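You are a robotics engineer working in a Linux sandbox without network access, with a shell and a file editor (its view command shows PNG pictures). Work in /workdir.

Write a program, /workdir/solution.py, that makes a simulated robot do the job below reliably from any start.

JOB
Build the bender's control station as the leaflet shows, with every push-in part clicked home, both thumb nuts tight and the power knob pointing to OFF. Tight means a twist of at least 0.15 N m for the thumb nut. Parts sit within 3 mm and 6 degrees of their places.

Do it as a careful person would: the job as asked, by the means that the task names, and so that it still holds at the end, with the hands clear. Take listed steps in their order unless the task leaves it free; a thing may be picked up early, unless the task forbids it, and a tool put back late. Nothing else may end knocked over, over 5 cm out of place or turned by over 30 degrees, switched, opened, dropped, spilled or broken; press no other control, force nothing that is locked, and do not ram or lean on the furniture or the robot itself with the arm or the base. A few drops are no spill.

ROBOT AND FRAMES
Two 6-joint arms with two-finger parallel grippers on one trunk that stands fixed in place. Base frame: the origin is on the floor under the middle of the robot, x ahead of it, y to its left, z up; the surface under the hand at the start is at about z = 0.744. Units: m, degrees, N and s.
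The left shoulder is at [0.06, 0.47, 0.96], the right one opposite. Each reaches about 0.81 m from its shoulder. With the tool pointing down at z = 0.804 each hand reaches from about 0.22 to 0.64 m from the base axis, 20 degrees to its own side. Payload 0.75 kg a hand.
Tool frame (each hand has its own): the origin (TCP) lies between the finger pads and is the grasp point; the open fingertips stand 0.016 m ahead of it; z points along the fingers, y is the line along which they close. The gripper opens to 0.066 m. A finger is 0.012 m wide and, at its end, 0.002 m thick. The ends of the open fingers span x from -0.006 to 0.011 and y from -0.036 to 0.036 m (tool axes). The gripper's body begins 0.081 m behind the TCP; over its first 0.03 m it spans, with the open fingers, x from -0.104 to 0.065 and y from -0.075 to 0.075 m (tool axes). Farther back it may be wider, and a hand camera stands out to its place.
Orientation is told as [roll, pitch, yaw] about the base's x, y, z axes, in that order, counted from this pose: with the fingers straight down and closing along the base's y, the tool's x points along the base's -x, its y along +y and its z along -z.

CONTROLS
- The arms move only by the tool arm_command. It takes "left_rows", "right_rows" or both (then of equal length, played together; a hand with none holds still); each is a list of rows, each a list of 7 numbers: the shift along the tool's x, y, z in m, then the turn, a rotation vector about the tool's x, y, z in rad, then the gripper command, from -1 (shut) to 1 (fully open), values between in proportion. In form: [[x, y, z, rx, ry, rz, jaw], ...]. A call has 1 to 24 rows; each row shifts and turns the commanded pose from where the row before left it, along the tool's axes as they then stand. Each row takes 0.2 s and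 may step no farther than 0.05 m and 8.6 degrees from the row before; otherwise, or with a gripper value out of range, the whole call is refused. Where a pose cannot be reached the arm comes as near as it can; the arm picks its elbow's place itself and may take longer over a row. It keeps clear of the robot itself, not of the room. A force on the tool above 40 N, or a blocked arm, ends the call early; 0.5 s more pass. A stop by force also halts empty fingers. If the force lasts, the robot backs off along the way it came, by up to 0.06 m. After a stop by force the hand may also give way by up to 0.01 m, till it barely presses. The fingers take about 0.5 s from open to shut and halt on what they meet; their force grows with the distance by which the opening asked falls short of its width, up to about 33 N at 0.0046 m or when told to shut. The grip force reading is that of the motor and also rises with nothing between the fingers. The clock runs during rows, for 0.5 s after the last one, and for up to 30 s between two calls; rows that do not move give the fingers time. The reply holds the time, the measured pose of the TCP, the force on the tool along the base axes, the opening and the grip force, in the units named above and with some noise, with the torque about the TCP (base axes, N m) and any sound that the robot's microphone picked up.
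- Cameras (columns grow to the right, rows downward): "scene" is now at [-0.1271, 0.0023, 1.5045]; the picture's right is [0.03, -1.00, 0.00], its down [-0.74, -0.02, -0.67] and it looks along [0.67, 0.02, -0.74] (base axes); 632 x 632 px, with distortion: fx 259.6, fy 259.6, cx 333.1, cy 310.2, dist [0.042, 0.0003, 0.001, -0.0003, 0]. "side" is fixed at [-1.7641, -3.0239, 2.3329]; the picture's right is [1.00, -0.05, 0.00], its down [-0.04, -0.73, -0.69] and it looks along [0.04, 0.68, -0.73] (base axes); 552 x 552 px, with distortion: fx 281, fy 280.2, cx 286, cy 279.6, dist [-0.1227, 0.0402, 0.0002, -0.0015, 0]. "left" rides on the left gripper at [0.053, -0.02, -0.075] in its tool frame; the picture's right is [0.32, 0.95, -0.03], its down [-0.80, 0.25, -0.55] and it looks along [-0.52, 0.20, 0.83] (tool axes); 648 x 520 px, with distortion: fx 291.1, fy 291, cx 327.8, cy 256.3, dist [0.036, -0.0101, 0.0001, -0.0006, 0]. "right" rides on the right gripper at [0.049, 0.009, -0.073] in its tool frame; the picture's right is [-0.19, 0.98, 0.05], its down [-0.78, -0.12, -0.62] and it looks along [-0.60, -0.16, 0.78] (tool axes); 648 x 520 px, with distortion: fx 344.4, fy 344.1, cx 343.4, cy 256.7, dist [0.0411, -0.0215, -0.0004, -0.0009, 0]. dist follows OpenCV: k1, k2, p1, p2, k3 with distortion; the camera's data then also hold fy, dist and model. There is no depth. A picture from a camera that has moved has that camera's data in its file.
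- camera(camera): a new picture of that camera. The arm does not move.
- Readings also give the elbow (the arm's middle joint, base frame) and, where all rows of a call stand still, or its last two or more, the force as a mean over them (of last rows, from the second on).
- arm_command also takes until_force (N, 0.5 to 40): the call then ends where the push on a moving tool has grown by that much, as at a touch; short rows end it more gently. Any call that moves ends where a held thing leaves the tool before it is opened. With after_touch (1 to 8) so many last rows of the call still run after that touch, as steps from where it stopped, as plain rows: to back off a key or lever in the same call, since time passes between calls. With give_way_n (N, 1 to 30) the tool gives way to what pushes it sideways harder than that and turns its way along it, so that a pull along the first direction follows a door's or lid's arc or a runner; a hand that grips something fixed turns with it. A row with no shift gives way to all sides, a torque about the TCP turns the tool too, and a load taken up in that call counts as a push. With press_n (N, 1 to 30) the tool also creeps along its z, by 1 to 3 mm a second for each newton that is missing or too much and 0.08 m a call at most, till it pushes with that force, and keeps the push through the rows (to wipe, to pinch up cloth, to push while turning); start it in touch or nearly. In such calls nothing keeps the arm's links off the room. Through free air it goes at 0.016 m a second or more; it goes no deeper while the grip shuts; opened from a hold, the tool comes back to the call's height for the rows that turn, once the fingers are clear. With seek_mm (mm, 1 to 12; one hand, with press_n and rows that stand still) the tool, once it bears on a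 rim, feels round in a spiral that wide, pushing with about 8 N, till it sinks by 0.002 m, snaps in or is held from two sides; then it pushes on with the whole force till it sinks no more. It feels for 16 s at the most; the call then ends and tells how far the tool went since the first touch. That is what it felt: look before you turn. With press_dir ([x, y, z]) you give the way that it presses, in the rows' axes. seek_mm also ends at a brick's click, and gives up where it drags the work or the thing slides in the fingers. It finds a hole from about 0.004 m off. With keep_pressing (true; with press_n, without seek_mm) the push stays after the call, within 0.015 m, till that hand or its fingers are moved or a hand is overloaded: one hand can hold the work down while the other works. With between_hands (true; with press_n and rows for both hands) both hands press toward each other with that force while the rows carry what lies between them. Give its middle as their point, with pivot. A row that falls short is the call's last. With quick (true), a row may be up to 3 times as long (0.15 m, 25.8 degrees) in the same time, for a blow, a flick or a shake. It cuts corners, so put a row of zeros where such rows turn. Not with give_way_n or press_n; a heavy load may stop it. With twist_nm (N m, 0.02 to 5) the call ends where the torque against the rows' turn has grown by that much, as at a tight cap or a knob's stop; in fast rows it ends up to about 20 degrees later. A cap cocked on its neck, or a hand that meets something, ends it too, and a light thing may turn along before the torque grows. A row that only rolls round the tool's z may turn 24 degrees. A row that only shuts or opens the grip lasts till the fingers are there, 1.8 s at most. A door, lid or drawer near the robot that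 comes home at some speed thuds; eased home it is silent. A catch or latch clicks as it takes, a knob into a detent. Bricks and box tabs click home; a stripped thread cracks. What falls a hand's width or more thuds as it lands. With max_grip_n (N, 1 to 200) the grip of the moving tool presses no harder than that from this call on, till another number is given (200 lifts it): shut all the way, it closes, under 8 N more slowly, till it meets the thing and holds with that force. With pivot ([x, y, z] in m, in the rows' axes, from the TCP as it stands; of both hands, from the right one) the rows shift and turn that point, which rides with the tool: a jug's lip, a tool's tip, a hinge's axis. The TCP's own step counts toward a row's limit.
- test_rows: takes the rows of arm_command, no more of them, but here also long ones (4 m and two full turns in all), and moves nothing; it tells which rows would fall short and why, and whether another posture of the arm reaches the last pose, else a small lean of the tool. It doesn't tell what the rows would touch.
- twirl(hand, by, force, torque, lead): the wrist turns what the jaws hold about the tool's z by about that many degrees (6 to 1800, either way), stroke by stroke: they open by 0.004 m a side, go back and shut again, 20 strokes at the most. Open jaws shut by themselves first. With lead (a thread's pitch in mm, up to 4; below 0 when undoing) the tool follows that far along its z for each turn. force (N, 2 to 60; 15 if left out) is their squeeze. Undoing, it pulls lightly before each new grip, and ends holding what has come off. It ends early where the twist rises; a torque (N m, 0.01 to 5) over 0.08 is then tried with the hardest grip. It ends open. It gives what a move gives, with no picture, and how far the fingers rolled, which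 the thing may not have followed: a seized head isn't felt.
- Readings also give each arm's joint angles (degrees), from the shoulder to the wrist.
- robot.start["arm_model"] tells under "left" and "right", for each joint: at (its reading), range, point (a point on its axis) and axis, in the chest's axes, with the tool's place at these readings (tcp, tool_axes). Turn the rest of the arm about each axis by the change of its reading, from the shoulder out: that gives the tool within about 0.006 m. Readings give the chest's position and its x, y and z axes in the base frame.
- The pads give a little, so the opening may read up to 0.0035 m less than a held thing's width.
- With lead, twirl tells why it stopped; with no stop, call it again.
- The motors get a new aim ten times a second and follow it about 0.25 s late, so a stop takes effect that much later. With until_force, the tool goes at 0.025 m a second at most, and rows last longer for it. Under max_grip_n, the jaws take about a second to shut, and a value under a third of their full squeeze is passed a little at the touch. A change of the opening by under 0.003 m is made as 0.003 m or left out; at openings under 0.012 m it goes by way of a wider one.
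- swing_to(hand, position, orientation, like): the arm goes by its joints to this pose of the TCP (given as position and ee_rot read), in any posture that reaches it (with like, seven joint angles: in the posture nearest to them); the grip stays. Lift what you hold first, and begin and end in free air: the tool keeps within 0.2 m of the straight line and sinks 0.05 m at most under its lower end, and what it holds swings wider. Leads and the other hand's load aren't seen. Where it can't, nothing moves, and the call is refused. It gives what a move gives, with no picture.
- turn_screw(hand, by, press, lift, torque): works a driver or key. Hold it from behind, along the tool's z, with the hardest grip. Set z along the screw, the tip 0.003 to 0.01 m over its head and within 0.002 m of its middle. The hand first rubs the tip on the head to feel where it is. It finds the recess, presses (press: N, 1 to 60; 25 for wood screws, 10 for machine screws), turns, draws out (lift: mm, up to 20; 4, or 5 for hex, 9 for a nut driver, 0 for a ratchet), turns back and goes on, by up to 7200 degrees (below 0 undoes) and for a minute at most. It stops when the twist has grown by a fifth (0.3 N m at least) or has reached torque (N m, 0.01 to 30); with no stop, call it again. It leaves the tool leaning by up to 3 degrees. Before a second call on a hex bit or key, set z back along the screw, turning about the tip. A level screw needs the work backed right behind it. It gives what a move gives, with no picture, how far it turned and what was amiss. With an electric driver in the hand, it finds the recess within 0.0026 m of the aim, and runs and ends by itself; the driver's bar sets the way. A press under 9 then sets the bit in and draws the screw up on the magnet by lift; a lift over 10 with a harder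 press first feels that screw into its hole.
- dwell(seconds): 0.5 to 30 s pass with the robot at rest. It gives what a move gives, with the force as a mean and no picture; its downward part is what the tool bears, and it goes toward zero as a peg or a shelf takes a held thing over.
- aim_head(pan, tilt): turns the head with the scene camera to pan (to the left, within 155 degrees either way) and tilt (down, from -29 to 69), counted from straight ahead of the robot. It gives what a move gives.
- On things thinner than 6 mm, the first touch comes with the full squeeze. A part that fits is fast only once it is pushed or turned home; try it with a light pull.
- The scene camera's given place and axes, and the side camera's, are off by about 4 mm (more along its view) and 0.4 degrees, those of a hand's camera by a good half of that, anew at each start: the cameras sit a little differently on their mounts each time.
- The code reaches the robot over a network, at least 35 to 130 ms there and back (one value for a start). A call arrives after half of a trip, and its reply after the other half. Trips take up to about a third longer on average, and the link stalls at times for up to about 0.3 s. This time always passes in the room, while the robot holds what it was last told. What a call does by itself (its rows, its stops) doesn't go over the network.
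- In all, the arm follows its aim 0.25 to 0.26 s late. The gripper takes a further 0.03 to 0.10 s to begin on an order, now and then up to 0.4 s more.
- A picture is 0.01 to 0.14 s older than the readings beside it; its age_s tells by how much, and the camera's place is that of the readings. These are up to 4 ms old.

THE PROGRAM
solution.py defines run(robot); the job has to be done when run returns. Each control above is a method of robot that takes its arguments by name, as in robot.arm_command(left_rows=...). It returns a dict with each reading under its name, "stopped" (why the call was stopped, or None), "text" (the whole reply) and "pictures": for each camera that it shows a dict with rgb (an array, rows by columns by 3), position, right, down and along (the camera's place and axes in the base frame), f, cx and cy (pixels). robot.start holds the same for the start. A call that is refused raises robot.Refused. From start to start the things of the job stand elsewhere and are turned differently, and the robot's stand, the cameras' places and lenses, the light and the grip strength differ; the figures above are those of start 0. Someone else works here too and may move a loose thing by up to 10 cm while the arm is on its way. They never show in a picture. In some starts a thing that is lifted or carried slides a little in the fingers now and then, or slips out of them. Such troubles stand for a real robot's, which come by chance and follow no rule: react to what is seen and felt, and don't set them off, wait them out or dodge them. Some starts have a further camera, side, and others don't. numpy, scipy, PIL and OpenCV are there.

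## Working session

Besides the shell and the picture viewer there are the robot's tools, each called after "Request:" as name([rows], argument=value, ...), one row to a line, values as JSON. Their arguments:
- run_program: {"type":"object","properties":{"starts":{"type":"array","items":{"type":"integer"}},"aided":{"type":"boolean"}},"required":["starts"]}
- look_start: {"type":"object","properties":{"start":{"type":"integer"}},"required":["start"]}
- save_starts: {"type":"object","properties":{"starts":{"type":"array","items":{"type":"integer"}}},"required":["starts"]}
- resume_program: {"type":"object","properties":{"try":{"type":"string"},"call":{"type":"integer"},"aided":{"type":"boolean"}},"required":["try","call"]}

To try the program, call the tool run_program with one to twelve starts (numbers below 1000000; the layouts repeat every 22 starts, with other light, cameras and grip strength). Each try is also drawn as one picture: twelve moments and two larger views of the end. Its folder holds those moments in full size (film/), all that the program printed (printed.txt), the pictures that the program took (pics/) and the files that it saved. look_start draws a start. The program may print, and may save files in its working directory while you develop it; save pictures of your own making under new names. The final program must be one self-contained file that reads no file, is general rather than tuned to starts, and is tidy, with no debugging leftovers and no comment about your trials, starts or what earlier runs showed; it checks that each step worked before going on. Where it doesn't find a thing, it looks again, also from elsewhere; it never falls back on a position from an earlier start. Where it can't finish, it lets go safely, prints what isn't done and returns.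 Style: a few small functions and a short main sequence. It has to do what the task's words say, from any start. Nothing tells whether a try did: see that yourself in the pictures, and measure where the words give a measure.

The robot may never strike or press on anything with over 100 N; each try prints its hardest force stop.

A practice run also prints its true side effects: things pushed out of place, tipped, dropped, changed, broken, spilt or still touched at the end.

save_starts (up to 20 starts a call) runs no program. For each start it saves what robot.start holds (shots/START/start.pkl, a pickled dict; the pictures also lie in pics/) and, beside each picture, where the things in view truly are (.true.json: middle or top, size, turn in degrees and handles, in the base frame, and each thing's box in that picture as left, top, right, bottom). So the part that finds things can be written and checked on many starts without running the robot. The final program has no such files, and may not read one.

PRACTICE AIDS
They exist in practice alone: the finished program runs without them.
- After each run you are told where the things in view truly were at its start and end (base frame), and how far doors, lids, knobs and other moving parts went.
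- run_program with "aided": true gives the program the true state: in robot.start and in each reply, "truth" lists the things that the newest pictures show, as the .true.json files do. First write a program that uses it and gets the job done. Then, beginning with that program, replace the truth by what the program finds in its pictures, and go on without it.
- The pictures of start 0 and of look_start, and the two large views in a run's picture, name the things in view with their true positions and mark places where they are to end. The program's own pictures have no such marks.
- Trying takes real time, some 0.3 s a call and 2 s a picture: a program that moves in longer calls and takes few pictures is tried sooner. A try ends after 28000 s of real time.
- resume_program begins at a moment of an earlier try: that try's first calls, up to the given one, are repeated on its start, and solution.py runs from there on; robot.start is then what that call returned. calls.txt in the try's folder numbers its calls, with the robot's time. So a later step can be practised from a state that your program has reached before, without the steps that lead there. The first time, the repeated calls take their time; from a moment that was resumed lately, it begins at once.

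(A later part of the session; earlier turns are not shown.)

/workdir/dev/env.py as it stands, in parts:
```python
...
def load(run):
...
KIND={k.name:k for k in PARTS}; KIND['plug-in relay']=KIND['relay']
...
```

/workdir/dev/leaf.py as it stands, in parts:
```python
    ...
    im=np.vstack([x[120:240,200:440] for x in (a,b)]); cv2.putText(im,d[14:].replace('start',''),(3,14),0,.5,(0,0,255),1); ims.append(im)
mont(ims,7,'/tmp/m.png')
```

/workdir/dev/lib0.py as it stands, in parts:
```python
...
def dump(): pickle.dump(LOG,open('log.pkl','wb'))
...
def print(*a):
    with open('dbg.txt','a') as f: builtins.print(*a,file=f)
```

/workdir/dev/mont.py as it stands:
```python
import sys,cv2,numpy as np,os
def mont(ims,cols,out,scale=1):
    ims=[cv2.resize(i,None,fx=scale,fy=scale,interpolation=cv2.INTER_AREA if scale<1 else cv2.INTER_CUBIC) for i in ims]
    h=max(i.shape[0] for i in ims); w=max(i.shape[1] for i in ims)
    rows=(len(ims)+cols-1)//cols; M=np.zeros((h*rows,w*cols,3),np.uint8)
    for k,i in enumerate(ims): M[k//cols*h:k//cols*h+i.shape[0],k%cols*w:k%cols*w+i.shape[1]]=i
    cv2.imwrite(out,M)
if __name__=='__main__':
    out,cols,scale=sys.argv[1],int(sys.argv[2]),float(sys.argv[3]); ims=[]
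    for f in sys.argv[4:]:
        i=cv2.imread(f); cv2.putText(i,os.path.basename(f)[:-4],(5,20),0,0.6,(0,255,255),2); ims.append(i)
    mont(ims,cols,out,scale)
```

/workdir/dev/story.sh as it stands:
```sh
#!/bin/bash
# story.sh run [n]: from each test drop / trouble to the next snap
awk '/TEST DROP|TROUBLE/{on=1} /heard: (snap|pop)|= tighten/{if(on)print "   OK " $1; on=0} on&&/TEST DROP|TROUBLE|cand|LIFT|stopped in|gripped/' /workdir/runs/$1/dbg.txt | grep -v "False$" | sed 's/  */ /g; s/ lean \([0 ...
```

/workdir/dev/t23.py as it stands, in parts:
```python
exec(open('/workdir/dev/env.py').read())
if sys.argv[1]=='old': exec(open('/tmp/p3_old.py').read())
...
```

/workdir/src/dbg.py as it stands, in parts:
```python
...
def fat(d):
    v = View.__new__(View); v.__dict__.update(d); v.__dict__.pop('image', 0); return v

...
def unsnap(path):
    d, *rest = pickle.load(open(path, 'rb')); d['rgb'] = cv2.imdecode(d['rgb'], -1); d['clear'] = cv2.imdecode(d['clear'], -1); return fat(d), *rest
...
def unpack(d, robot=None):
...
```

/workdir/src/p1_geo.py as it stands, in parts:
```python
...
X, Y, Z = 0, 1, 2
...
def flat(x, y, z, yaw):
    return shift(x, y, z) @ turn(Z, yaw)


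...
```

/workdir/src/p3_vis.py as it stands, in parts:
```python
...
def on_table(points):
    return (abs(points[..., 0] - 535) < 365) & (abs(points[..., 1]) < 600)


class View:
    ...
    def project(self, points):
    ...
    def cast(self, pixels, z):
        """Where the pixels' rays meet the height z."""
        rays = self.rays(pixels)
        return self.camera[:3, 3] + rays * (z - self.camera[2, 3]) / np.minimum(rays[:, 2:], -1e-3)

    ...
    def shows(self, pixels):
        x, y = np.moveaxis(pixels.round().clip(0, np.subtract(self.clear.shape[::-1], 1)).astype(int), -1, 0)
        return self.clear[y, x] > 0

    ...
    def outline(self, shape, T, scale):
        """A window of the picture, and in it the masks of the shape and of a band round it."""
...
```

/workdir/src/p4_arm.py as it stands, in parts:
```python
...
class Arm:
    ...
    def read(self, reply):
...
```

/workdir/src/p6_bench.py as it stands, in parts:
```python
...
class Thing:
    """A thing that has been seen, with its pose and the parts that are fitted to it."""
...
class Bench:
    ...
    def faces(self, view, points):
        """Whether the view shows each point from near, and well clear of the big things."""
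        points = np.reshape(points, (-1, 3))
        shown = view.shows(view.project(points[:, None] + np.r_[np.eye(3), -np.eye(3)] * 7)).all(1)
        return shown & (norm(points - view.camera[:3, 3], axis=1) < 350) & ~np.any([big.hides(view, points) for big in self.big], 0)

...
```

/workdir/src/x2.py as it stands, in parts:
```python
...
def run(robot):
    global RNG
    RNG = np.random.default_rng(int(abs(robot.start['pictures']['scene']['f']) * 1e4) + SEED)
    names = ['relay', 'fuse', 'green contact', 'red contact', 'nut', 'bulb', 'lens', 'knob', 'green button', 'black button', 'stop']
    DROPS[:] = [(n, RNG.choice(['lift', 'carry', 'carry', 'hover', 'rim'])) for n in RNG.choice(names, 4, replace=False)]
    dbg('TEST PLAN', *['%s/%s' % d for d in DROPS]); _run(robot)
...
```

```bash
cd /workdir/dev; cat > t40.py <<'E'
exec(open('/workdir/dev/env.py').read())
import copy as _c; copy=_c.copy
d,V=pickle.load(open('/workdir/runs/046_start112/search507.pkl','rb')); b=unpack(d); V=[fat(v) for v in V]
ims=[]
for at in (529,135,757),(571,-326,762):
    k=0
    for v in V:
        if b.faces(v,at)[0] and k<8:
            u=v.project(np.array(at,float)); im=cv2.resize(cv2.getRectSubPix(v.rgb[...,::-1].copy(),(100,100),tuple(map(float,u))),None,fx=1.5,fy=1.5); cv2.putText(im,v.side,(2,12),0,.45,(255,0,0),1); ims.append(im); k+=1
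    ims+= [np.zeros_like(ims[0])]*(8-k)
mont(ims,8,'/tmp/m.png')
for s in 'left','right': print(s,np.percentile([(v.rgb.min(2)>245).mean() for v in V if v.side==s],[10,50,90]))
E
python3 t40.py
```

```text
left [0.3  0.49 0.59]
right [0. 0. 0.]
```

View /tmp/m.png

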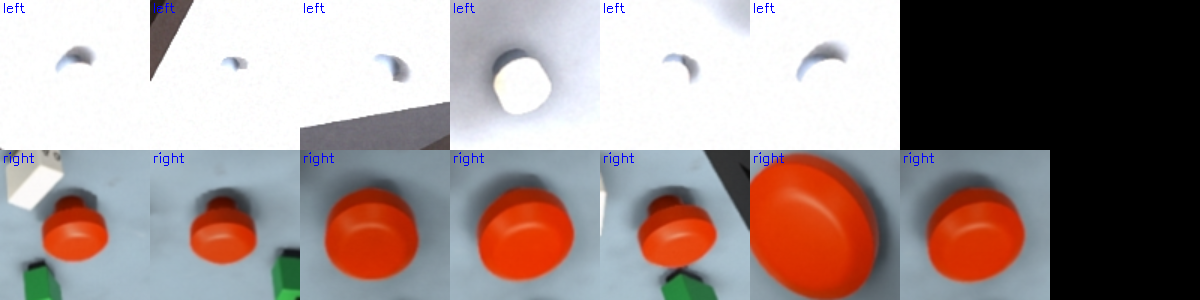

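```bash
cd /workdir/dev; nproc; cat > t41.py <<'E'
exec(open('/workdir/dev/env.py').read())
import copy as _c, re; copy=_c.copy
from multiprocessing import Pool
num=lambda p:int(re.findall(r'(\d+)\.pkl',p)[0])
def one(run):
  try:
    S=sorted(glob.glob(run+'/search*.pkl'),key=num)
    if not S or num(S[0])>600: return
    C=[c for c in sorted(glob.glob(run+'/c[0-9]*.pkl'),key=num) if num(c)>=num(S[0])]
    d,V=pickle.load(open(S[0],'rb')); b=unpack(pickle.load(open(C[0],'rb'))); out=[]; gl={'left':[],'right':[]}; gr={'left':[],'right':[]}
    if '112' in run: b.loose.append(Thing(KIND['stop button cap'],flat(572,-326,b.cal.table,0),b.cal.scale))
    for v in V:
        v=fat(v); px=np.indices((65,81)).reshape(2,-1).T[:,::-1]*8+4; ok=on_table(v.cast(px,b.cal.table))&v.shows(px); c=v.rgb[px[ok,1],px[ok,0]]
        gl[v.side].append((c.min(1)>245).mean()); g=np.median(c,0); gr[v.side].append(g)
        for t in b.loose:
            if t.kind.hue in('red','amber') and b.faces(v,t.middle)[0]:
                w,ins,band=v.outline(t.kind.shape,t.pose,t.scale); ins=cv2.erode(ins,np.ones((3,3)))>0
                if ins.sum()>50: p=cv2.GaussianBlur(v.rgb[w],(0,0),.7)[ins]; out.append((t.kind.name,v.side,g,p[np.random.default_rng(0).integers(0,len(p),40)]))
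    return run.split('/')[-1],out,{s:(np.mean(gl[s]),np.median(gr[s],0)) for s in gl}
  except Exception as e: return None
R=[r for r in Pool(3).map(one,sorted(glob.glob('/workdir/runs/0[34]*')),1) if r]
pickle.dump(R,open('/tmp/col.pkl','wb')); print(len(R))
for g,c,n,s in sorted([(x[0],x[1].tolist(),r[0],s) for r in R for s,x in r[2].items()],reverse=True)[:14]: print('%.2f'%g,c,n,s)
for g,c,n,s in sorted([(x[1].mean(),x[1].tolist(),r[0],s) for r in R for s,x in r[2].items()])[:4]: print('%.2f'%g,c,n,s)
E
time python3 t41.py
```

```text
2
65
0.75 [254.0, 254.0, 254.0] 046_start112 left
0.05 [135.0, 156.0, 161.5] 045_start109 left
0.04 [116.5, 157.0, 185.0] 035_start84 left
0.04 [153.0, 174.0, 176.5] 039_start50 left
0.04 [169.0, 203.5, 234.5] 039_start50 right
0.04 [129.0, 142.0, 178.0] 031_start44 left
0.04 [127.0, 150.5, 157.5] 045_start108 left
0.03 [106.0, 128.0, 136.0] 033_start71 left
0.03 [121.5, 124.0, 139.0] 045_start125 left
0.03 [164.0, 171.0, 179.0] 033_start69 right
0.02 [135.0, 141.0, 190.0] 041_start90 left
0.02 [166.5, 211.5, 242.0] 035_start80 right
0.02 [149.0, 169.0, 191.0] 033_start68 right
0.02 [128.0, 148.0, 178.0] 035_start75 left
105.00 [101.0, 107.0, 107.0] 039_start94 left
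105.67 [102.0, 107.0, 108.0] 043_start94 left
105.83 [100.5, 103.0, 114.0] 046_start119 left
111.33 [99.0, 108.0, 127.0] 033_start68 left
real	0m20.658s
user	0m22.451s
sys	0m4.126s
```

```bash
cd /workdir/dev; cat > t40.py <<'E'
exec(open('/workdir/dev/env.py').read())
import copy as _c; copy=_c.copy
d,V=pickle.load(open('/workdir/runs/046_start112/search507.pkl','rb')); b=unpack(d); V=[fat(v) for v in V]
L=[v.rgb[...,::-1] for v in V if v.side=='left']
d,W=pickle.load(open('/workdir/runs/046_start112/station1835.pkl','rb'))
ims=L[::len(L)//9][:9]+[v['rgb'][...,::-1] for v in W if v['side']=='left'][:1]
for f in sorted(glob.glob('/workdir/runs/046_start112/e*_held.pkl')):
    v,*r=unsnap(f)
    if v.side=='left' and len(ims)<12: ims.append(v.rgb[...,::-1])
mont(ims,4,'/tmp/m.png',.45)
E
python3 t40.py; ls /workdir/runs/046_start112/film | head -20
```

```text
00_0s.png
01_97s.png
02_276s.png
03_754s.png
04_1149s.png
05_1742s.png
06_2503s.png
07_3076s.png
08_3783s.png
09_4897s.png
10_6017s.png
11_7374s.png
```

View /tmp/m.png

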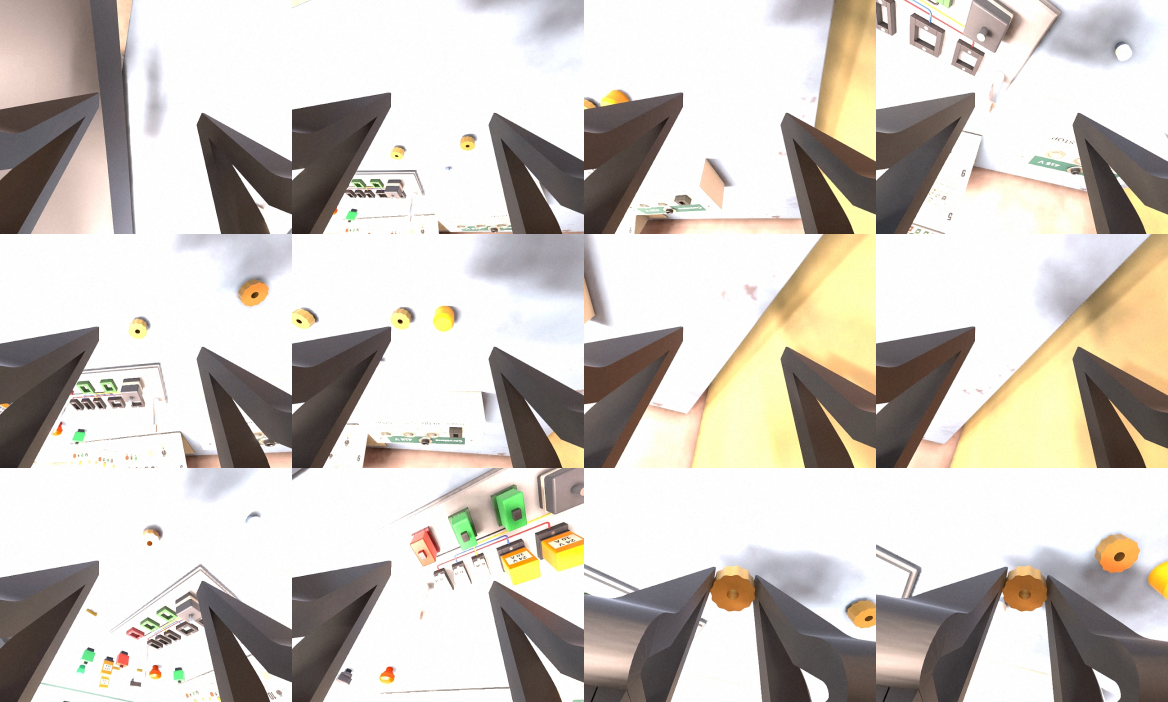

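Request:
save_starts(starts=[112,134,156,178,200,222,244,266,288,310,332,354])

```text
shots/112: start.pkl, pics/000_scene.true.json, pics/000_right.true.json, pics/000_left.true.json, pics/000_side.true.json
shots/134: start.pkl, pics/000_scene.true.json, pics/000_right.true.json, pics/000_left.true.json, pics/000_side.true.json
shots/156: start.pkl, pics/000_scene.true.json, pics/000_right.true.json, pics/000_left.true.json, pics/000_side.true.json
shots/178: start.pkl, pics/000_scene.true.json, pics/000_right.true.json, pics/000_left.true.json, pics/000_side.true.json
shots/200: start.pkl, pics/000_scene.true.json, pics/000_right.true.json, pics/000_left.true.json, pics/000_side.true.json
shots/222: start.pkl, pics/000_scene.true.json, pics/000_right.true.json, pics/000_left.true.json, pics/000_side.true.json
shots/244: start.pkl, pics/000_scene.true.json, pics/000_right.true.json, pics/000_left.true.json, pics/000_side.true.json
shots/266: start.pkl, pics/000_scene.true.json, pics/000_right.true.json, pics/000_left.true.json, pics/000_side.true.json
shots/288: start.pkl, pics/000_scene.true.json, pics/000_right.true.json, pics/000_left.true.json, pics/000_side.true.json
shots/310: start.pkl, pics/000_scene.true.json, pics/000_right.true.json, pics/000_left.true.json, pics/000_side.true.json
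shots/332: start.pkl, pics/000_scene.true.json, pics/000_right.true.json, pics/000_left.true.json, pics/000_side.true.json
shots/354: start.pkl, pics/000_scene.true.json, pics/000_right.true.json, pics/000_left.true.json, pics/000_side.true.json
```

```bash
cd /workdir/dev; python3 - <<'E'
from mont import mont
import cv2,numpy as np
S=[112, 134, 156, 178, 200, 222, 244, 266, 288, 310, 332, 354]
ims=[]
for c in 'left','right':
  for s in S:
    i=cv2.imread(f'/workdir/shots/{s}/pics/000_{c}.png'); print(s,c,i.mean().round(),end='; '); ims.append(i)
mont(ims,6,'/tmp/m.png',.3)
E
```

```text
112 left 213.0; 134 left 134.0; 156 left 134.0; 178 left 116.0; 200 left 113.0; 222 left 138.0; 244 left 136.0; 266 left 116.0; 288 left 127.0; 310 left 107.0; 332 left 92.0; 354 left 115.0; 112 right 124.0; 134 right 128.0; 156 right 117.0; 178 right 122.0; 200 right 123.0; 222 right 121.0; 244 right 136.0; 266 right 133.0; 288 right 127.0; 310 right 111.0; 332 right 137.0; 354 right 122.0; 
```

View /tmp/m.png

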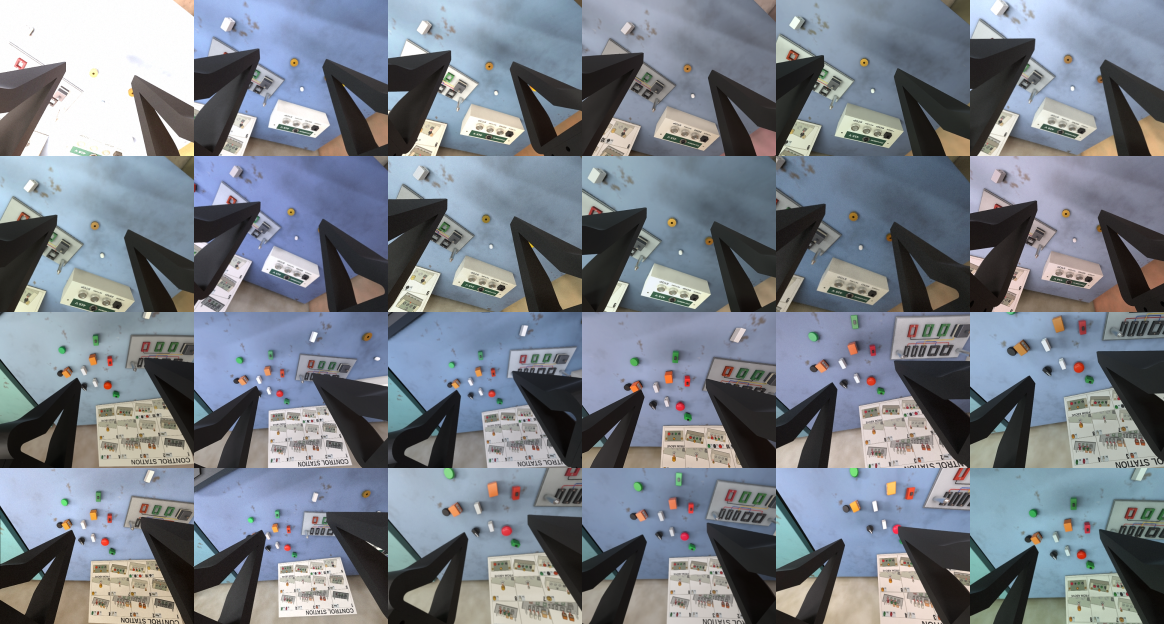

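Request:
save_starts(starts=[900,901,902,903,904,905,906,907,908,909,910,911,912,913,914,915,916,917,918,919])

```text
shots/900: start.pkl, pics/000_scene.true.json, pics/000_right.true.json, pics/000_left.true.json, pics/000_side.true.json
shots/901: start.pkl, pics/000_scene.true.json, pics/000_right.true.json, pics/000_left.true.json, pics/000_side.true.json
shots/902: start.pkl, pics/000_scene.true.json, pics/000_right.true.json, pics/000_left.true.json, pics/000_side.true.json
shots/903: start.pkl, pics/000_scene.true.json, pics/000_right.true.json, pics/000_left.true.json, pics/000_side.true.json
shots/904: start.pkl, pics/000_scene.true.json, pics/000_right.true.json, pics/000_left.true.json, pics/000_side.true.json
shots/905: start.pkl, pics/000_scene.true.json, pics/000_right.true.json, pics/000_left.true.json, pics/000_side.true.json
shots/906: start.pkl, pics/000_scene.true.json, pics/000_right.true.json, pics/000_left.true.json, pics/000_side.true.json
shots/907: start.pkl, pics/000_scene.true.json, pics/000_right.true.json, pics/000_left.true.json, pics/000_side.true.json
shots/908: start.pkl, pics/000_scene.true.json, pics/000_right.true.json, pics/000_left.true.json, pics/000_side.true.json
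shots/909: start.pkl, pics/000_scene.true.json, pics/000_right.true.json, pics/000_left.true.json, pics/000_side.true.json
shots/910: start.pkl, pics/000_scene.true.json, pics/000_right.true.json, pics/000_left.true.json, pics/000_side.true.json
shots/911: start.pkl, pics/000_scene.true.json, pics/000_right.true.json, pics/000_left.true.json, pics/000_side.true.json
shots/912: start.pkl, pics/000_scene.true.json, pics/000_right.true.json, pics/000_left.true.json, pics/000_side.true.json
shots/913: start.pkl, pics/000_scene.true.json, pics/000_right.true.json, pics/000_left.true.json, pics/000_side.true.json
shots/914: start.pkl, pics/000_scene.true.json, pics/000_right.true.json, pics/000_left.true.json, pics/000_side.true.json
shots/915: start.pkl, pics/000_scene.true.json, pics/000_right.true.json, pics/000_left.true.json, pics/000_side.true.json
shots/916: start.pkl, pics/000_scene.true.json, pics/000_right.true.json, pics/000_left.true.json, pics/000_side.true.json
shots/917: start.pkl, pics/000_scene.true.json, pics/000_right.true.json, pics/000_left.true.json, pics/000_side.true.json
shots/918: start.pkl, pics/000_scene.true.json, pics/000_right.true.json, pics/000_left.true.json, pics/000_side.true.json
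shots/919: start.pkl, pics/000_scene.true.json, pics/000_right.true.json, pics/000_left.true.json, pics/000_side.true.json
```

Request:
save_starts(starts=[920,921,922,923,924,925,926,927,928,929,930,931,932,933,934,935,936,937,938,939])

```text
shots/920: start.pkl, pics/000_scene.true.json, pics/000_right.true.json, pics/000_left.true.json, pics/000_side.true.json
shots/921: start.pkl, pics/000_scene.true.json, pics/000_right.true.json, pics/000_left.true.json, pics/000_side.true.json
shots/922: start.pkl, pics/000_scene.true.json, pics/000_right.true.json, pics/000_left.true.json, pics/000_side.true.json
shots/923: start.pkl, pics/000_scene.true.json, pics/000_right.true.json, pics/000_left.true.json, pics/000_side.true.json
shots/924: start.pkl, pics/000_scene.true.json, pics/000_right.true.json, pics/000_left.true.json, pics/000_side.true.json
shots/925: start.pkl, pics/000_scene.true.json, pics/000_right.true.json, pics/000_left.true.json, pics/000_side.true.json
shots/926: start.pkl, pics/000_scene.true.json, pics/000_right.true.json, pics/000_left.true.json, pics/000_side.true.json
shots/927: start.pkl, pics/000_scene.true.json, pics/000_right.true.json, pics/000_left.true.json, pics/000_side.true.json
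shots/928: start.pkl, pics/000_scene.true.json, pics/000_right.true.json, pics/000_left.true.json, pics/000_side.true.json
shots/929: start.pkl, pics/000_scene.true.json, pics/000_right.true.json, pics/000_left.true.json, pics/000_side.true.json
shots/930: start.pkl, pics/000_scene.true.json, pics/000_right.true.json, pics/000_left.true.json, pics/000_side.true.json
shots/931: start.pkl, pics/000_scene.true.json, pics/000_right.true.json, pics/000_left.true.json, pics/000_side.true.json
shots/932: start.pkl, pics/000_scene.true.json, pics/000_right.true.json, pics/000_left.true.json, pics/000_side.true.json
shots/933: start.pkl, pics/000_scene.true.json, pics/000_right.true.json, pics/000_left.true.json, pics/000_side.true.json
shots/934: start.pkl, pics/000_scene.true.json, pics/000_right.true.json, pics/000_left.true.json, pics/000_side.true.json
shots/935: start.pkl, pics/000_scene.true.json, pics/000_right.true.json, pics/000_left.true.json, pics/000_side.true.json
shots/936: start.pkl, pics/000_scene.true.json, pics/000_right.true.json, pics/000_left.true.json, pics/000_side.true.json
shots/937: start.pkl, pics/000_scene.true.json, pics/000_right.true.json, pics/000_left.true.json, pics/000_side.true.json
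shots/938: start.pkl, pics/000_scene.true.json, pics/000_right.true.json, pics/000_left.true.json, pics/000_side.true.json
shots/939: start.pkl, pics/000_scene.true.json, pics/000_right.true.json, pics/000_left.true.json, pics/000_side.true.json
```

Request:
save_starts(starts=[940,941,942,943,944,945,946,947,948,949,950,951,952,953,954,955,956,957,958,959])

```text
shots/940: start.pkl, pics/000_scene.true.json, pics/000_right.true.json, pics/000_left.true.json, pics/000_side.true.json
shots/941: start.pkl, pics/000_scene.true.json, pics/000_right.true.json, pics/000_left.true.json, pics/000_side.true.json
shots/942: start.pkl, pics/000_scene.true.json, pics/000_right.true.json, pics/000_left.true.json, pics/000_side.true.json
shots/943: start.pkl, pics/000_scene.true.json, pics/000_right.true.json, pics/000_left.true.json, pics/000_side.true.json
shots/944: start.pkl, pics/000_scene.true.json, pics/000_right.true.json, pics/000_left.true.json, pics/000_side.true.json
shots/945: start.pkl, pics/000_scene.true.json, pics/000_right.true.json, pics/000_left.true.json, pics/000_side.true.json
shots/946: start.pkl, pics/000_scene.true.json, pics/000_right.true.json, pics/000_left.true.json, pics/000_side.true.json
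shots/947: start.pkl, pics/000_scene.true.json, pics/000_right.true.json, pics/000_left.true.json, pics/000_side.true.json
shots/948: start.pkl, pics/000_scene.true.json, pics/000_right.true.json, pics/000_left.true.json, pics/000_side.true.json
shots/949: start.pkl, pics/000_scene.true.json, pics/000_right.true.json, pics/000_left.true.json, pics/000_side.true.json
shots/950: start.pkl, pics/000_scene.true.json, pics/000_right.true.json, pics/000_left.true.json, pics/000_side.true.json
shots/951: start.pkl, pics/000_scene.true.json, pics/000_right.true.json, pics/000_left.true.json, pics/000_side.true.json
shots/952: start.pkl, pics/000_scene.true.json, pics/000_right.true.json, pics/000_left.true.json, pics/000_side.true.json
shots/953: start.pkl, pics/000_scene.true.json, pics/000_right.true.json, pics/000_left.true.json, pics/000_side.true.json
shots/954: start.pkl, pics/000_scene.true.json, pics/000_right.true.json, pics/000_left.true.json, pics/000_side.true.json
shots/955: start.pkl, pics/000_scene.true.json, pics/000_right.true.json, pics/000_left.true.json, pics/000_side.true.json
shots/956: start.pkl, pics/000_scene.true.json, pics/000_right.true.json, pics/000_left.true.json, pics/000_side.true.json
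shots/957: start.pkl, pics/000_scene.true.json, pics/000_right.true.json, pics/000_left.true.json, pics/000_side.true.json
shots/958: start.pkl, pics/000_scene.true.json, pics/000_right.true.json, pics/000_left.true.json, pics/000_side.true.json
shots/959: start.pkl, pics/000_scene.true.json, pics/000_right.true.json, pics/000_left.true.json, pics/000_side.true.json
```

Request:
save_starts(starts=[960,961,962,963,964,965,966,967,968,969,970,971,972,973,974,975,976,977,978,979])

```text
shots/960: start.pkl, pics/000_scene.true.json, pics/000_right.true.json, pics/000_left.true.json, pics/000_side.true.json
shots/961: start.pkl, pics/000_scene.true.json, pics/000_right.true.json, pics/000_left.true.json, pics/000_side.true.json
shots/962: start.pkl, pics/000_scene.true.json, pics/000_right.true.json, pics/000_left.true.json, pics/000_side.true.json
shots/963: start.pkl, pics/000_scene.true.json, pics/000_right.true.json, pics/000_left.true.json, pics/000_side.true.json
shots/964: start.pkl, pics/000_scene.true.json, pics/000_right.true.json, pics/000_left.true.json, pics/000_side.true.json
shots/965: start.pkl, pics/000_scene.true.json, pics/000_right.true.json, pics/000_left.true.json, pics/000_side.true.json
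shots/966: start.pkl, pics/000_scene.true.json, pics/000_right.true.json, pics/000_left.true.json, pics/000_side.true.json
shots/967: start.pkl, pics/000_scene.true.json, pics/000_right.true.json, pics/000_left.true.json, pics/000_side.true.json
shots/968: start.pkl, pics/000_scene.true.json, pics/000_right.true.json, pics/000_left.true.json, pics/000_side.true.json
shots/969: start.pkl, pics/000_scene.true.json, pics/000_right.true.json, pics/000_left.true.json, pics/000_side.true.json
shots/970: start.pkl, pics/000_scene.true.json, pics/000_right.true.json, pics/000_left.true.json, pics/000_side.true.json
shots/971: start.pkl, pics/000_scene.true.json, pics/000_right.true.json, pics/000_left.true.json, pics/000_side.true.json
shots/972: start.pkl, pics/000_scene.true.json, pics/000_right.true.json, pics/000_left.true.json, pics/000_side.true.json
shots/973: start.pkl, pics/000_scene.true.json, pics/000_right.true.json, pics/000_left.true.json, pics/000_side.true.json
shots/974: start.pkl, pics/000_scene.true.json, pics/000_right.true.json, pics/000_left.true.json, pics/000_side.true.json
shots/975: start.pkl, pics/000_scene.true.json, pics/000_right.true.json, pics/000_left.true.json, pics/000_side.true.json
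shots/976: start.pkl, pics/000_scene.true.json, pics/000_right.true.json, pics/000_left.true.json, pics/000_side.true.json
shots/977: start.pkl, pics/000_scene.true.json, pics/000_right.true.json, pics/000_left.true.json, pics/000_side.true.json
shots/978: start.pkl, pics/000_scene.true.json, pics/000_right.true.json, pics/000_left.true.json, pics/000_side.true.json
shots/979: start.pkl, pics/000_scene.true.json, pics/000_right.true.json, pics/000_left.true.json, pics/000_side.true.json
```

```bash
cd /workdir/dev; cat > t42.py <<'E'
import cv2,numpy as np,glob
for c in 'scene','left','right','side':
    R=sorted([((i:=cv2.imread(f)).mean().round(),round((i.min(2)>245).mean(),2),f.split('/')[3]) for f in glob.glob(f'/workdir/shots/*/pics/000_{c}.png')])
    print(c,len(R),*[' '.join(map(str,r))+';' for r in R[:3]+R[-5:]])
E
python3 t42.py
```

```text
scene 134 41.0 0.0 906; 89.0 0.0 22; 91.0 0.0 956; 146.0 0.01 25; 146.0 0.01 35; 150.0 0.03 905; 153.0 0.01 6; 167.0 0.0 29;
left 134 87.0 0.0 22; 92.0 0.0 332; 92.0 0.0 977; 154.0 0.01 953; 156.0 0.03 970; 156.0 0.04 918; 162.0 0.09 924; 213.0 0.72 112;
right 134 96.0 0.0 903; 98.0 0.0 22; 100.0 0.0 977; 163.0 0.01 929; 163.0 0.04 18; 167.0 0.04 947; 172.0 0.0 924; 175.0 0.07 974;
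side 134 93.0 0.0 14; 98.0 0.0 948; 99.0 0.0 968; 140.0 0.02 38; 144.0 0.0 925; 145.0 0.01 946; 149.0 0.01 958; 149.0 0.02 5;
```

```bash
cd /workdir/dev; cat > t43.py <<'E'
import pickle,numpy as np
np.set_printoptions(precision=2,suppress=True,linewidth=200)
R=pickle.load(open('/tmp/col.pkl','rb'))
ramp=lambda v,a,b:np.clip((v-a)/(b-a),0,1)
def old(p,g):
    r,gr,b=np.log((p+10.)/(g+10.)).T; return ramp(r-b,.38,.62),ramp(r-2*gr+b,.2,.5)
def ang(p,g):
    r,gr,b=((p+10.)/(g+10.)).T; return (gr-b)/np.maximum(r-b,.01)
def sq(p,g):
    r,gr,b=np.sqrt((p+10.)/(g+10.)).T; return (gr-b)/np.maximum(r-b,.01)
def lin(k):
    def f(p,g): r,gr,b=np.log((p+10.)/(g+10.)).T; return r-gr-k*(gr-b)
    return f
K={}
for run,out,_ in R:
    for name,side,g,p in out: K.setdefault(name,{}).setdefault((run,side),[]).append((p,g))
for n,D in K.items():
    print(n,len(D))
    red='red' in n or 'stop' in n
    f=lambda p,g:(lambda w,r:w*(r if red else 1-r))(*old(p,g))
    for nm,fn in ('old',f),('ang',ang),('sq',sq),('lin.5',lin(.5)),('lin.3',lin(.3)):
        x=np.array([np.median(np.concatenate([fn(p,g) for p,g in L])) for L in D.values()]); print('  ',nm,np.sort(x)[:4],np.median(x).round(2),np.sort(x)[-4:])
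E
python3 t43.py
```

```text
red contact block 88
   old [0.   0.13 0.78 0.85] 1.0 [1. 1. 1. 1.]
   ang [-0.96 -0.14 -0.13 -0.12] 0.06 [0.16 0.18 0.18 0.23]
   sq [-0.52 -0.19 -0.18 -0.17] 0.09 [0.23 0.25 0.25 0.32]
   lin.5 [-0.02  0.6   0.68  0.69] 1.03 [1.42 1.44 1.49 1.67]
   lin.3 [-0.02  0.73  0.77  0.8 ] 1.09 [1.4  1.42 1.47 1.64]
relay 101
   old [0. 0. 0. 0.] 1.0 [1. 1. 1. 1.]
   ang [-2.04  0.24  0.25  0.25] 0.38 [0.5 0.5 0.5 0.5]
   sq [-0.92  0.27  0.31  0.31] 0.45 [0.6  0.61 0.61 0.61]
   lin.5 [-0.17 -0.14 -0.13 -0.07] 0.16 [0.35 0.37 0.38 0.39]
   lin.3 [-0.01  0.01  0.03  0.06] 0.29 [0.45 0.5  0.5  0.55]
stop button cap 73
   old [0. 0. 0. 0.] 1.0 [1. 1. 1. 1.]
   ang [-0.62 -0.33 -0.19 -0.17] 0.02 [0.17 0.2  0.2  0.73]
   sq [-0.31 -0.27 -0.26 -0.23] 0.04 [0.29 0.33 0.34 0.72]
   lin.5 [-0.01 -0.01 -0.    0.62] 1.3 [1.81 1.85 1.85 1.97]
   lin.3 [-0.01 -0.01 -0.    0.89] 1.32 [1.75 1.78 1.8  1.88]
lamp lens 78
   old [0. 0. 1. 1.] 1.0 [1. 1. 1. 1.]
   ang [-1.2   0.42  0.51  0.52] 0.61 [0.71 0.73 0.74 0.99]
   sq [-0.58  0.52  0.61  0.61] 0.7 [0.79 0.8  0.8  1.  ]
   lin.5 [-1.06 -1.02 -0.67 -0.63] -0.23 [-0.01 -0.   -0.    0.11]
   lin.3 [-0.51 -0.48 -0.27 -0.27] -0.01 [0.14 0.15 0.15 0.3 ]
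thumb nut 88
   old [0.   0.73 1.   1.  ] 1.0 [1. 1. 1. 1.]
   ang [0.33 0.38 0.41 0.42] 0.56 [0.66 0.67 0.69 0.82]
   sq [0.33 0.45 0.48 0.5 ] 0.63 [0.73 0.73 0.75 0.83]
   lin.5 [-0.26 -0.26 -0.25 -0.23] -0.05 [0.12 0.15 0.19 0.25]
   lin.3 [-0.05 -0.03 -0.03 -0.03] 0.11 [0.23 0.25 0.3  0.36]
```

```bash
cd /workdir/dev; cat >> t43.py <<'E'
print()
for k,lo,hi in (1,.2,.5),(.5,.35,.6),(.4,.45,.7),(.5,.4,.6),(.3,.5,.75):
  print(k,lo,hi)
  for n,D in K.items():
    red='red' in n or 'stop' in n; X=[]
    for L in D.values():
        w=np.concatenate([old(p,g)[0] for p,g in L]); r=ramp(np.concatenate([lin(k)(p,g) for p,g in L]),lo,hi)
        if w.mean()>.4: X.append((w*(r if red else 1-r)).sum()/w.sum())
    print('   ',n,np.sort(X)[:6])
E
python3 t43.py | tail -30; sed -n 1,163p ../src/p4_arm.py
```

```text
1 0.2 0.5
    red contact block [0.33 0.7  0.72 0.8  0.92 0.95]
    relay [0.72 0.75 0.82 0.83 0.84 0.85]
    stop button cap [0.17 0.18 0.46 0.87 0.98 0.98]
    lamp lens [1. 1. 1. 1. 1. 1.]
    thumb nut [0.99 0.99 0.99 1.   1.   1.  ]
0.5 0.35 0.6
    red contact block [0.88 0.91 0.94 0.94 0.94 0.94]
    relay [0.58 0.59 0.65 0.66 0.69 0.71]
    stop button cap [0.81 0.92 0.96 0.97 0.98 0.98]
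    lamp lens [0.99 1.   1.   1.   1.   1.  ]
    thumb nut [0.99 0.99 0.99 0.99 0.99 0.99]
0.4 0.45 0.7
    red contact block [0.82 0.85 0.89 0.89 0.89 0.91]
    relay [0.69 0.74 0.74 0.77 0.78 0.78]
    stop button cap [0.91 0.92 0.93 0.94 0.95 0.96]
    lamp lens [1. 1. 1. 1. 1. 1.]
    thumb nut [0.99 0.99 0.99 0.99 1.   1.  ]
0.5 0.4 0.6
    red contact block [0.86 0.9  0.92 0.93 0.93 0.93]
    relay [0.61 0.64 0.7  0.7  0.75 0.79]
    stop button cap [0.78 0.9  0.95 0.96 0.97 0.97]
    lamp lens [1. 1. 1. 1. 1. 1.]
    thumb nut [0.99 0.99 0.99 0.99 0.99 0.99]
0.3 0.5 0.75
    red contact block [0.8  0.84 0.85 0.85 0.88 0.9 ]
    relay [0.69 0.7  0.72 0.76 0.77 0.78]
    stop button cap [0.88 0.91 0.94 0.95 0.95 0.95]
    lamp lens [1. 1. 1. 1. 1. 1.]
    thumb nut [0.99 0.99 0.99 0.99 1.   1.  ]

# ---------------------------------------------------------------- arms

WIDE, TOUCH, CLICKS = 66, 7, ("snap", "click", "pop")
STIFFNESS, LIFTER = np.array([2.0, 3.7, 4.0, 2.0, 2.3, 1.0]) * 1000 / DEG, np.eye(6)[1]


def friction_lead(q, way):
    """How far the motors' aim has to be ahead of joints that are to move the given ways."""
    load = np.sin(q[1] + CRANK)
    middle = np.array([0, -0.7 - 1.1 * load, -0.45, 0, 0, 0])
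    return (middle + way * np.array([0.08, 0.7 + 0.45 * abs(load), 0.3, 0.12, 0.22, 0.15])) * DEG


def true_tool(side, errors, q):
    """The tool's pose for joint readings q, given the joints' offsets and the shoulder's."""
    return pose(at=SHOULDER[side]) @ nudge(errors[6:12]) @ pose(at=-SHOULDER[side]) @ forward(side, q + errors[:6])


class Arm:
    """One arm, moved in true coordinates, with its joints' friction allowed for."""

    def __init__(self, robot, side, leaflet):
        self.robot, self.side, self.leaflet, self.errors = robot, side, leaflet, np.zeros(18)
        self.jaw, self.clicked, self.adrift = WIDE, False, True
        self.read(robot.start)
        self.aim, self.goal = self.q - np.array([0, 0.9, 0.3, 0, 0, 0]) * DEG, self.q
        self.way, self.trim = np.zeros(6), np.zeros(6)
        view = View(robot.start["pictures"][side])
        self.told_mount = inv(self.tool) @ view.told
        self.mount = pose(at=finger_offset(view, self.tool, self.opening)) @ self.told_mount
        self.body = body_points(self.mount)

    def read(self, reply):
        side = self.side
        rot = Rotation.from_euler("xyz", reply[side + "_ee_rot"], degrees=True).as_matrix()
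        self.q = inverse(side, pose(rot, np.multiply(reply[side + "_position"], 1000)) @ DOWN)
        self.opening = reply[side + "_width"] * 1000
        self.force = np.array(reply.get(side + "_mean force", reply[side + "_wrist_force"]))
        self.torque = reply[side + "_torque"][2]
        self.listen(reply)

    def listen(self, reply):
        self.clicked |= any(sound in line for line in reply["text"].splitlines() if line.startswith("heard") for sound in CLICKS)

    @property
    def tool(self):
        return true_tool(self.side, self.errors, self.q)

    def joints(self, T):
        seat = pose(at=SHOULDER[self.side])
        return inverse(self.side, seat @ inv(nudge(self.errors[6:12])) @ inv(seat) @ T) - self.errors[:6]

    def bearing(self, at):
        return np.arctan2(at[1] - SHOULDER[self.side][1], at[0] - SHOULDER[self.side][0])

    def intrusion(self, tools):
        """How far the open hand would reach into the margin in front of the leaflet's stand."""
        hand = np.vstack([self.body, *on_fingers(FINGER, WIDE)])
        x, y, z = np.moveaxis(apply(inv(self.leaflet.pose) @ tools, hand) / self.leaflet.scale, -1, 0)
        return np.min([245 - abs(x), y + 40 - z / 1.6, 290 - z], 0).max(-1).clip(0)

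    def look(self):
        reply = self.robot.camera(camera=self.side)
        self.listen(reply)
        view = View(reply["pictures"][self.side])
        view.arm, view.q = self, inverse(self.side, view.told @ inv(self.told_mount))
        view.tool = true_tool(self.side, self.errors, view.q)
        view.camera = view.tool @ nudge(self.errors[12:]) @ self.mount
        view.paint(view.clear, apply(view.tool, on_fingers(FINGER, self.opening)), 0, rim=4)
        return view

    def send(self, aims, rest=0, **options):
        """Plays the motors' aims as rows; tells whether all were played."""
        rows, last = [], self.aim
        for aim in aims:
            way = forward(self.side, np.linspace(last, aim, 9))
            shifted, turned = 8 * norm(twist(inv(way[:-1]) @ way[1:]).reshape(-1, 2, 3), axis=2).max(0)
            count = int(max(shifted / 46, turned / ((23 if (aim == last)[:5].all() else 8) * DEG))) + 1
            poses, last = forward(self.side, np.linspace(last, aim, count + 1)), aim
            rows += list(twist(inv(poses[:-1]) @ poses[1:]) / [1000, 1000, 1000, 1, 1, 1])
        rows = [[*map(float, row.round(9)), float(2 * self.jaw / WIDE - 1)] for row in rows + [np.zeros(6)] * rest]
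        self.aim = last
        for first in range(0, len(rows), 24):
            reply = self.robot.arm_command(**{self.side + "_rows": rows[first:first + 24]}, **options)
            self.read(reply)
            self.adrift |= bool(reply["stopped"]) or "out of reach" in reply["text"]
            if reply["stopped"]:
                self.aim = self.goal = self.q
                return False
        return True

    def anchor(self):
        """Sets the motors' aim outright. Rows only add to it: small errors pile up, and after a stop it is not known."""
        was = self.tool  #D
        T = forward(self.side, self.aim) @ DOWN
        angles = Rotation.from_matrix(T[:3, :3]).as_euler("xyz", degrees=True)
        with suppress(self.robot.Refused):
            self.read(self.robot.swing_to(hand=self.side, position=(T[:3, 3] / 1000).tolist(), orientation=angles.tolist()))
            self.adrift = False
            print(Spy.n, self.side, *off(self.tool, was), *(self.trim / DEG).round(2), file=open('anchor.txt', 'a'))  #D

    def follow(self, path, touching=False, **options):
        """Takes the joints along the path, and learns from how far they end off it."""
        aims, edge = [], self.goal
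        for q in path:
            moving = abs(q - edge) > np.where((q - edge) * self.way > 0, 0, 0.3 * DEG)
            self.way, edge = np.where(moving, np.sign(q - edge), self.way), np.where(moving, q, edge)
            aims.append(q + friction_lead(q, self.way) + self.trim)
        self.goal = path[-1]
        done = self.send(aims, **options)
        if done and not touching and self.force[2] < TOUCH:
            self.trim = (self.trim + 0.5 * (self.goal - self.q)).clip(-DEG, DEG)
        return done

    def line(self, T, pace=20, **options):
        """Moves the tool straight to T, by at most about pace in a row."""
        start = true_tool(self.side, self.errors, self.goal)
        step = twist(inv(start) @ T)
        count = int(1.5 * max(norm(step[:3]), norm(step[3:]) * 330) / pace) + 1
        return self.follow(self.joints(blend(start, T, eased(count))), **options)

    def swing(self, T, pace=45):
        """Moves the joints evenly to T, with the tool's height changing evenly too, and drawn back where it passes the leaflet."""
        if self.adrift:
            self.anchor()
        goal = self.joints(T)
        count = int(1.5 * max(norm(T[:3, 3] - self.tool[:3, 3]), abs(goal - self.q).max() * 330) / pace) + 2
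        share = eased(count)
        poses = true_tool(self.side, self.errors, self.q + np.outer(share, goal - self.q))
        poses[:, 2, 3] = self.tool[2, 3] + share * (T[2, 3] - self.tool[2, 3])
        for _ in range(20):
            depth = self.intrusion(poses)
            poses[:, 0, 3] -= 10 * np.sin(np.pi * share) * (depth.max() > max(depth[0], depth[-1]) + 1)
        if not self.follow(self.joints(poses)):
            raise Failed(f"the {self.side} arm met something")
        self.anchor()

    def bear(self, T, point, force, rows=2, rest=0):
        """Pushes down through a point of the tool, by aiming the soft joints beyond the pose T."""
        self.goal = q = self.joints(T)
        give = -force * jacobian(self.side, q + self.errors[:6], point)[2] / STIFFNESS
        return self.send(np.linspace(self.aim, q + friction_lead(q, LIFTER) + self.trim * LIFTER + give, rows + 1)[1:], rest)

    def relax(self):
        self.goal, self.way = self.q, np.zeros(6)
        self.follow([self.q], touching=True)

    def roll(self, angle, step=23 * DEG, **options):
        """Rolls the wrist alone to the angle, which grows clockwise."""
        aim = np.r_[self.aim[:5], HANDED[self.side] * angle]
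        done = self.send(np.linspace(self.aim, aim, int(abs(aim[5] - self.aim[5]) / step) + 2)[1:], **options)
        self.goal = self.q
        return done

    def grip(self, opening, **options):
        self.jaw = np.clip(opening, 0, WIDE)
        self.send([], rest=1, **options)


def eased(count):
    return (1 - np.cos(np.arange(1, count + 1) * np.pi / count)) / 2
```

```bash
cd /workdir/dev; for s in 128 126 116; do echo "== $s"; ./story.sh 046_start$s 45; done; grep "cand" ../runs/046_start128/dbg.txt | head -17 | cut -c1-70
```

```text
== 128

[405] TEST DROP relay carry [506 -81 836.];[411] ! relay lost;[444] cand 0.61 relay [469 -14 747.] tilt 90 4;[444] LIFT relay [488 -44 758.] right l23;[450] ! relay lost;[482] cand 0.54 relay [598 -23 747.] tilt 90 5;[482] LIFT relay [469 -14 747.] left l30;[496] gripped 26.6 of 27.3 ;[517] LIFT relay [472 140 758.] left l0;[528] gripped 21.5 of 22.4 ; OK [567];[780] ! fuse carrier has moved;[781] LIFT fuse carrier [ 507 -120 743.] right l6;[794] gripped 28.8 of 34.1 ;[811] LIFT fuse carrier [ 370 -420 743.] right l37;[822] gripped 27.7 of 28.5 ;[840] LIFT fuse carrier [ 371 -417 752.] right l0;[853] gripped 27.7 of 28.5 ; OK [875];[1008] ! red blk lost;[1045] cand 0.63 red blk [642 -75 744.] tilt 90 10;[1045] LIFT black cap [ 701 -160 747.] right l37;[1059] gripped 22.1 of 23.2 ;[1077] LIFT stop cap [ 518 -158 753.] right l0;[1090] gripped 34.5 of 35.6 ;[1107] ! red blk cannot be reached;
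== 126
[388] ! relay lost;[410] cand 0.69 relay [ 496 -179 760.] tilt 0 5;[410] LIFT relay [ 496 -179 760.] right l15;[421] gripped 19.6 of 20.4 ; OK [449];
[521] TEST DROP fuse carrier rim [350 20 762.];[525] ! fuse carrier lost;[580] cand 0.62 fuse carrier [349 4 763.] tilt 79 8;[580] LIFT fuse carrier [ 482 -110 754.] right l0;[590] gripped 25.3 of 26.0 ; OK [614];[706] ! fuse carrier does not go in;[726] LIFT fuse carrier [ 559 -452 754.] right l0;[736] gripped 25.3 of 26.0 ;[810] ! fuse carrier does not go in;[832] LIFT fuse carrier [ 561 -452 754.] right l0;[845] gripped 11.1 of 12.0 ;[919] ! fuse carrier does not go in;[940] LIFT fuse carrier [ 560 -453 754.] right l0;[950] gripped 11.3 of 12.0 ;[1023] ! fuse carrier does not go in;[1044] LIFT fuse carrier [ 561 -454 754.] right l0;[1057] gripped 25.3 of 26.0 ;[1133] ! fuse carrier does not go in;[1155] LIFT fuse carrier [ 562 -455 754.] right l0;[1165] gripped 25.3 of 26.0 ;[1238] ! fuse carrier does not go in;
== 116

[397] TEST DROP relay hover [341 24 792.];[401] ! relay lost;[438] cand 0.57 relay [410 -1 764.] tilt 90 5;[438] LIFT relay [ 619 -262 771.] right l7;[451] gripped 20.0 of 20.8 ; OK [475];
[794] TEST DROP red blk carry [385 -93 859.];[802] ! red blk lost;[824] cand 0.56 red blk [ 427 -103 758.] tilt 90 2;[824] LIFT red blk [ 427 -103 758.] right l0;[835] gripped 25.9 of 26.2 ;[854] LIFT red blk [467 -67 758.] right l38;[864] gripped 25.9 of 26.2 ;[869] >> stopped in row 23 (right hand): the held thing left the tool;;[869] ! right arm met something;[869] ! red blk lost;[899] cand 0.62 red blk [394 -0 758.] tilt 90 4;[899] LIFT red blk [394 -0 758.] right l7;[911] gripped 25.9 of 26.2 ;[930] LIFT red blk [ 466 -199 758.] right l37;[941] gripped 25.9 of 26.2 ;[960] LIFT red blk [ 467 -200 769.] right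 l0;[973] gripped 25.9 of 26.2 ; OK [995];[1082] ! thumb nut lost;[1107] cand 0.70 thumb nut [476 257 759.] tilt 0 5;[1107] LIFT thumb nut [476 257 759.] left l0;[1111] ! thumb nut has moved;[1112] LIFT thumb nut [509 69 759.] left l7;[1124] gripped 22.9 of 23.0 ;[1145] LIFT thumb nut [467 79 759.] left l0;[1156] gripped 22.9 of 23.0 ; OK [1185];
[1604] TEST DROP pilot bulb rim [342 -35 831.];[1608] ! pilot bulb lost;[1959] cand 0.45 pilot bulb [ 198 -171 761.] tilt 0 4;[1959] cand 0.43 pilot bulb [ 199 -169 757.] tilt 90 4;[1959] cand 0.43 pilot bulb [176 95 757.] tilt 90 4;[2044] cand 0.44 pilot bulb [176 95 757.] tilt 90 5;[2044] ! pilot bulb cannot be reached;
[316]   cand 0.80 red contact block [603. -70. 755.] tilt 0 13 True
[316]   cand 0.77 green contact block [590. 106. 755.] tilt 0 8 True
[316]   cand 0.77 lamp lens [ 335. -152.  748.] tilt 0 5 True
[316]   cand 0.77 stop button cap [ 518. -158.  753.] tilt 0 4 True
[316]   cand 0.76 thumb nut [508. 323. 744.] tilt 0 5 True
[316]   cand 0.74 relay [ 588. -132.  758.] tilt 0 11 True
[316]   cand 0.74 fuse carrier [ 515. -102.  752.] tilt 0 7 True
[316]   cand 0.74 relay [488. -44. 758.] tilt 0 6 True
[316]   cand 0.74 fuse carrier [395. -88. 752.] tilt 0 6 True
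[316]   cand 0.74 thumb nut [492. 430. 744.] tilt 0 3 True
[316]   cand 0.73 green contact block [ 701. -238.  755.] tilt 0 5 Tru
[316]   cand 0.73 fuse carrier [ 445. -101.  752.] tilt 0 5 True
[316]   cand 0.71 black button cap [ 701. -160.  747.] tilt 0 8 True
[316]   cand 0.71 green button cap [398. 435. 747.] tilt 0 4 True
[316]   cand 0.69 pilot bulb [365. 364. 747.] tilt 0 4 True
[316]   cand 0.68 power knob [ 433. -202.  751.] tilt 0 5 True
[444]   cand 0.61 relay [469. -14. 747.] tilt 90 4 True
```

```bash
cd /workdir/dev; cat t20.py; ls ../runs/046_start116/station*; cat > t40.py <<'E'
exec(open('/workdir/dev/env.py').read())
import copy as _c; copy=_c.copy
d,V=pickle.load(open(sorted(glob.glob('/workdir/runs/046_start116/station1[6-9]*.pkl'))[0],'rb')); b=unpack(d); V=[fat(v) for v in V]
mont([v.rgb[...,::-1] for v in V],4,'/tmp/m.png',.5)
E
python3 t40.py
```

```text
exec(open('/workdir/dev/env.py').read())
def sta(run,after):
    f=min((f for f in glob.glob(f'/workdir/runs/{run}/station*.pkl') if int(f.split('station')[-1][:-4])>after),key=lambda f:int(f.split('station')[-1][:-4]))
    d,V=pickle.load(open(f,'rb')); b=unpack(d); return b,[b.floored(fat(v),True) for v in V]
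CASES=[('041_start88',2787,(270,27,831)),('041_start89',1950,None),('041_start95',1727,(285,-25,813)),('041_start97',1536,(356,15,827)),('041_start88',1386,(348,-32,824))]
if __name__=='__main__':
    ims=[]
    for run,after,at in CASES:
        b,V=sta(run,after); at=np.array(at if at else b.last_seen,float); print(run,len(V),b.last_seen,b.station.middle)
        for v in V[0],V[2],V[5]:
            u=v.project(at); ims.append(cv2.resize(cv2.getRectSubPix(v.rgb[...,::-1].copy(),(140,110),tuple(map(float,u))),None,fx=2,fy=2))
    mont([ims[3*j+i] for i in range(3) for j in range(5)],5,'/workdir/v/a.png')
../runs/046_start116/station1683.pkl
../runs/046_start116/station1860.pkl
../runs/046_start116/station1988.pkl
```

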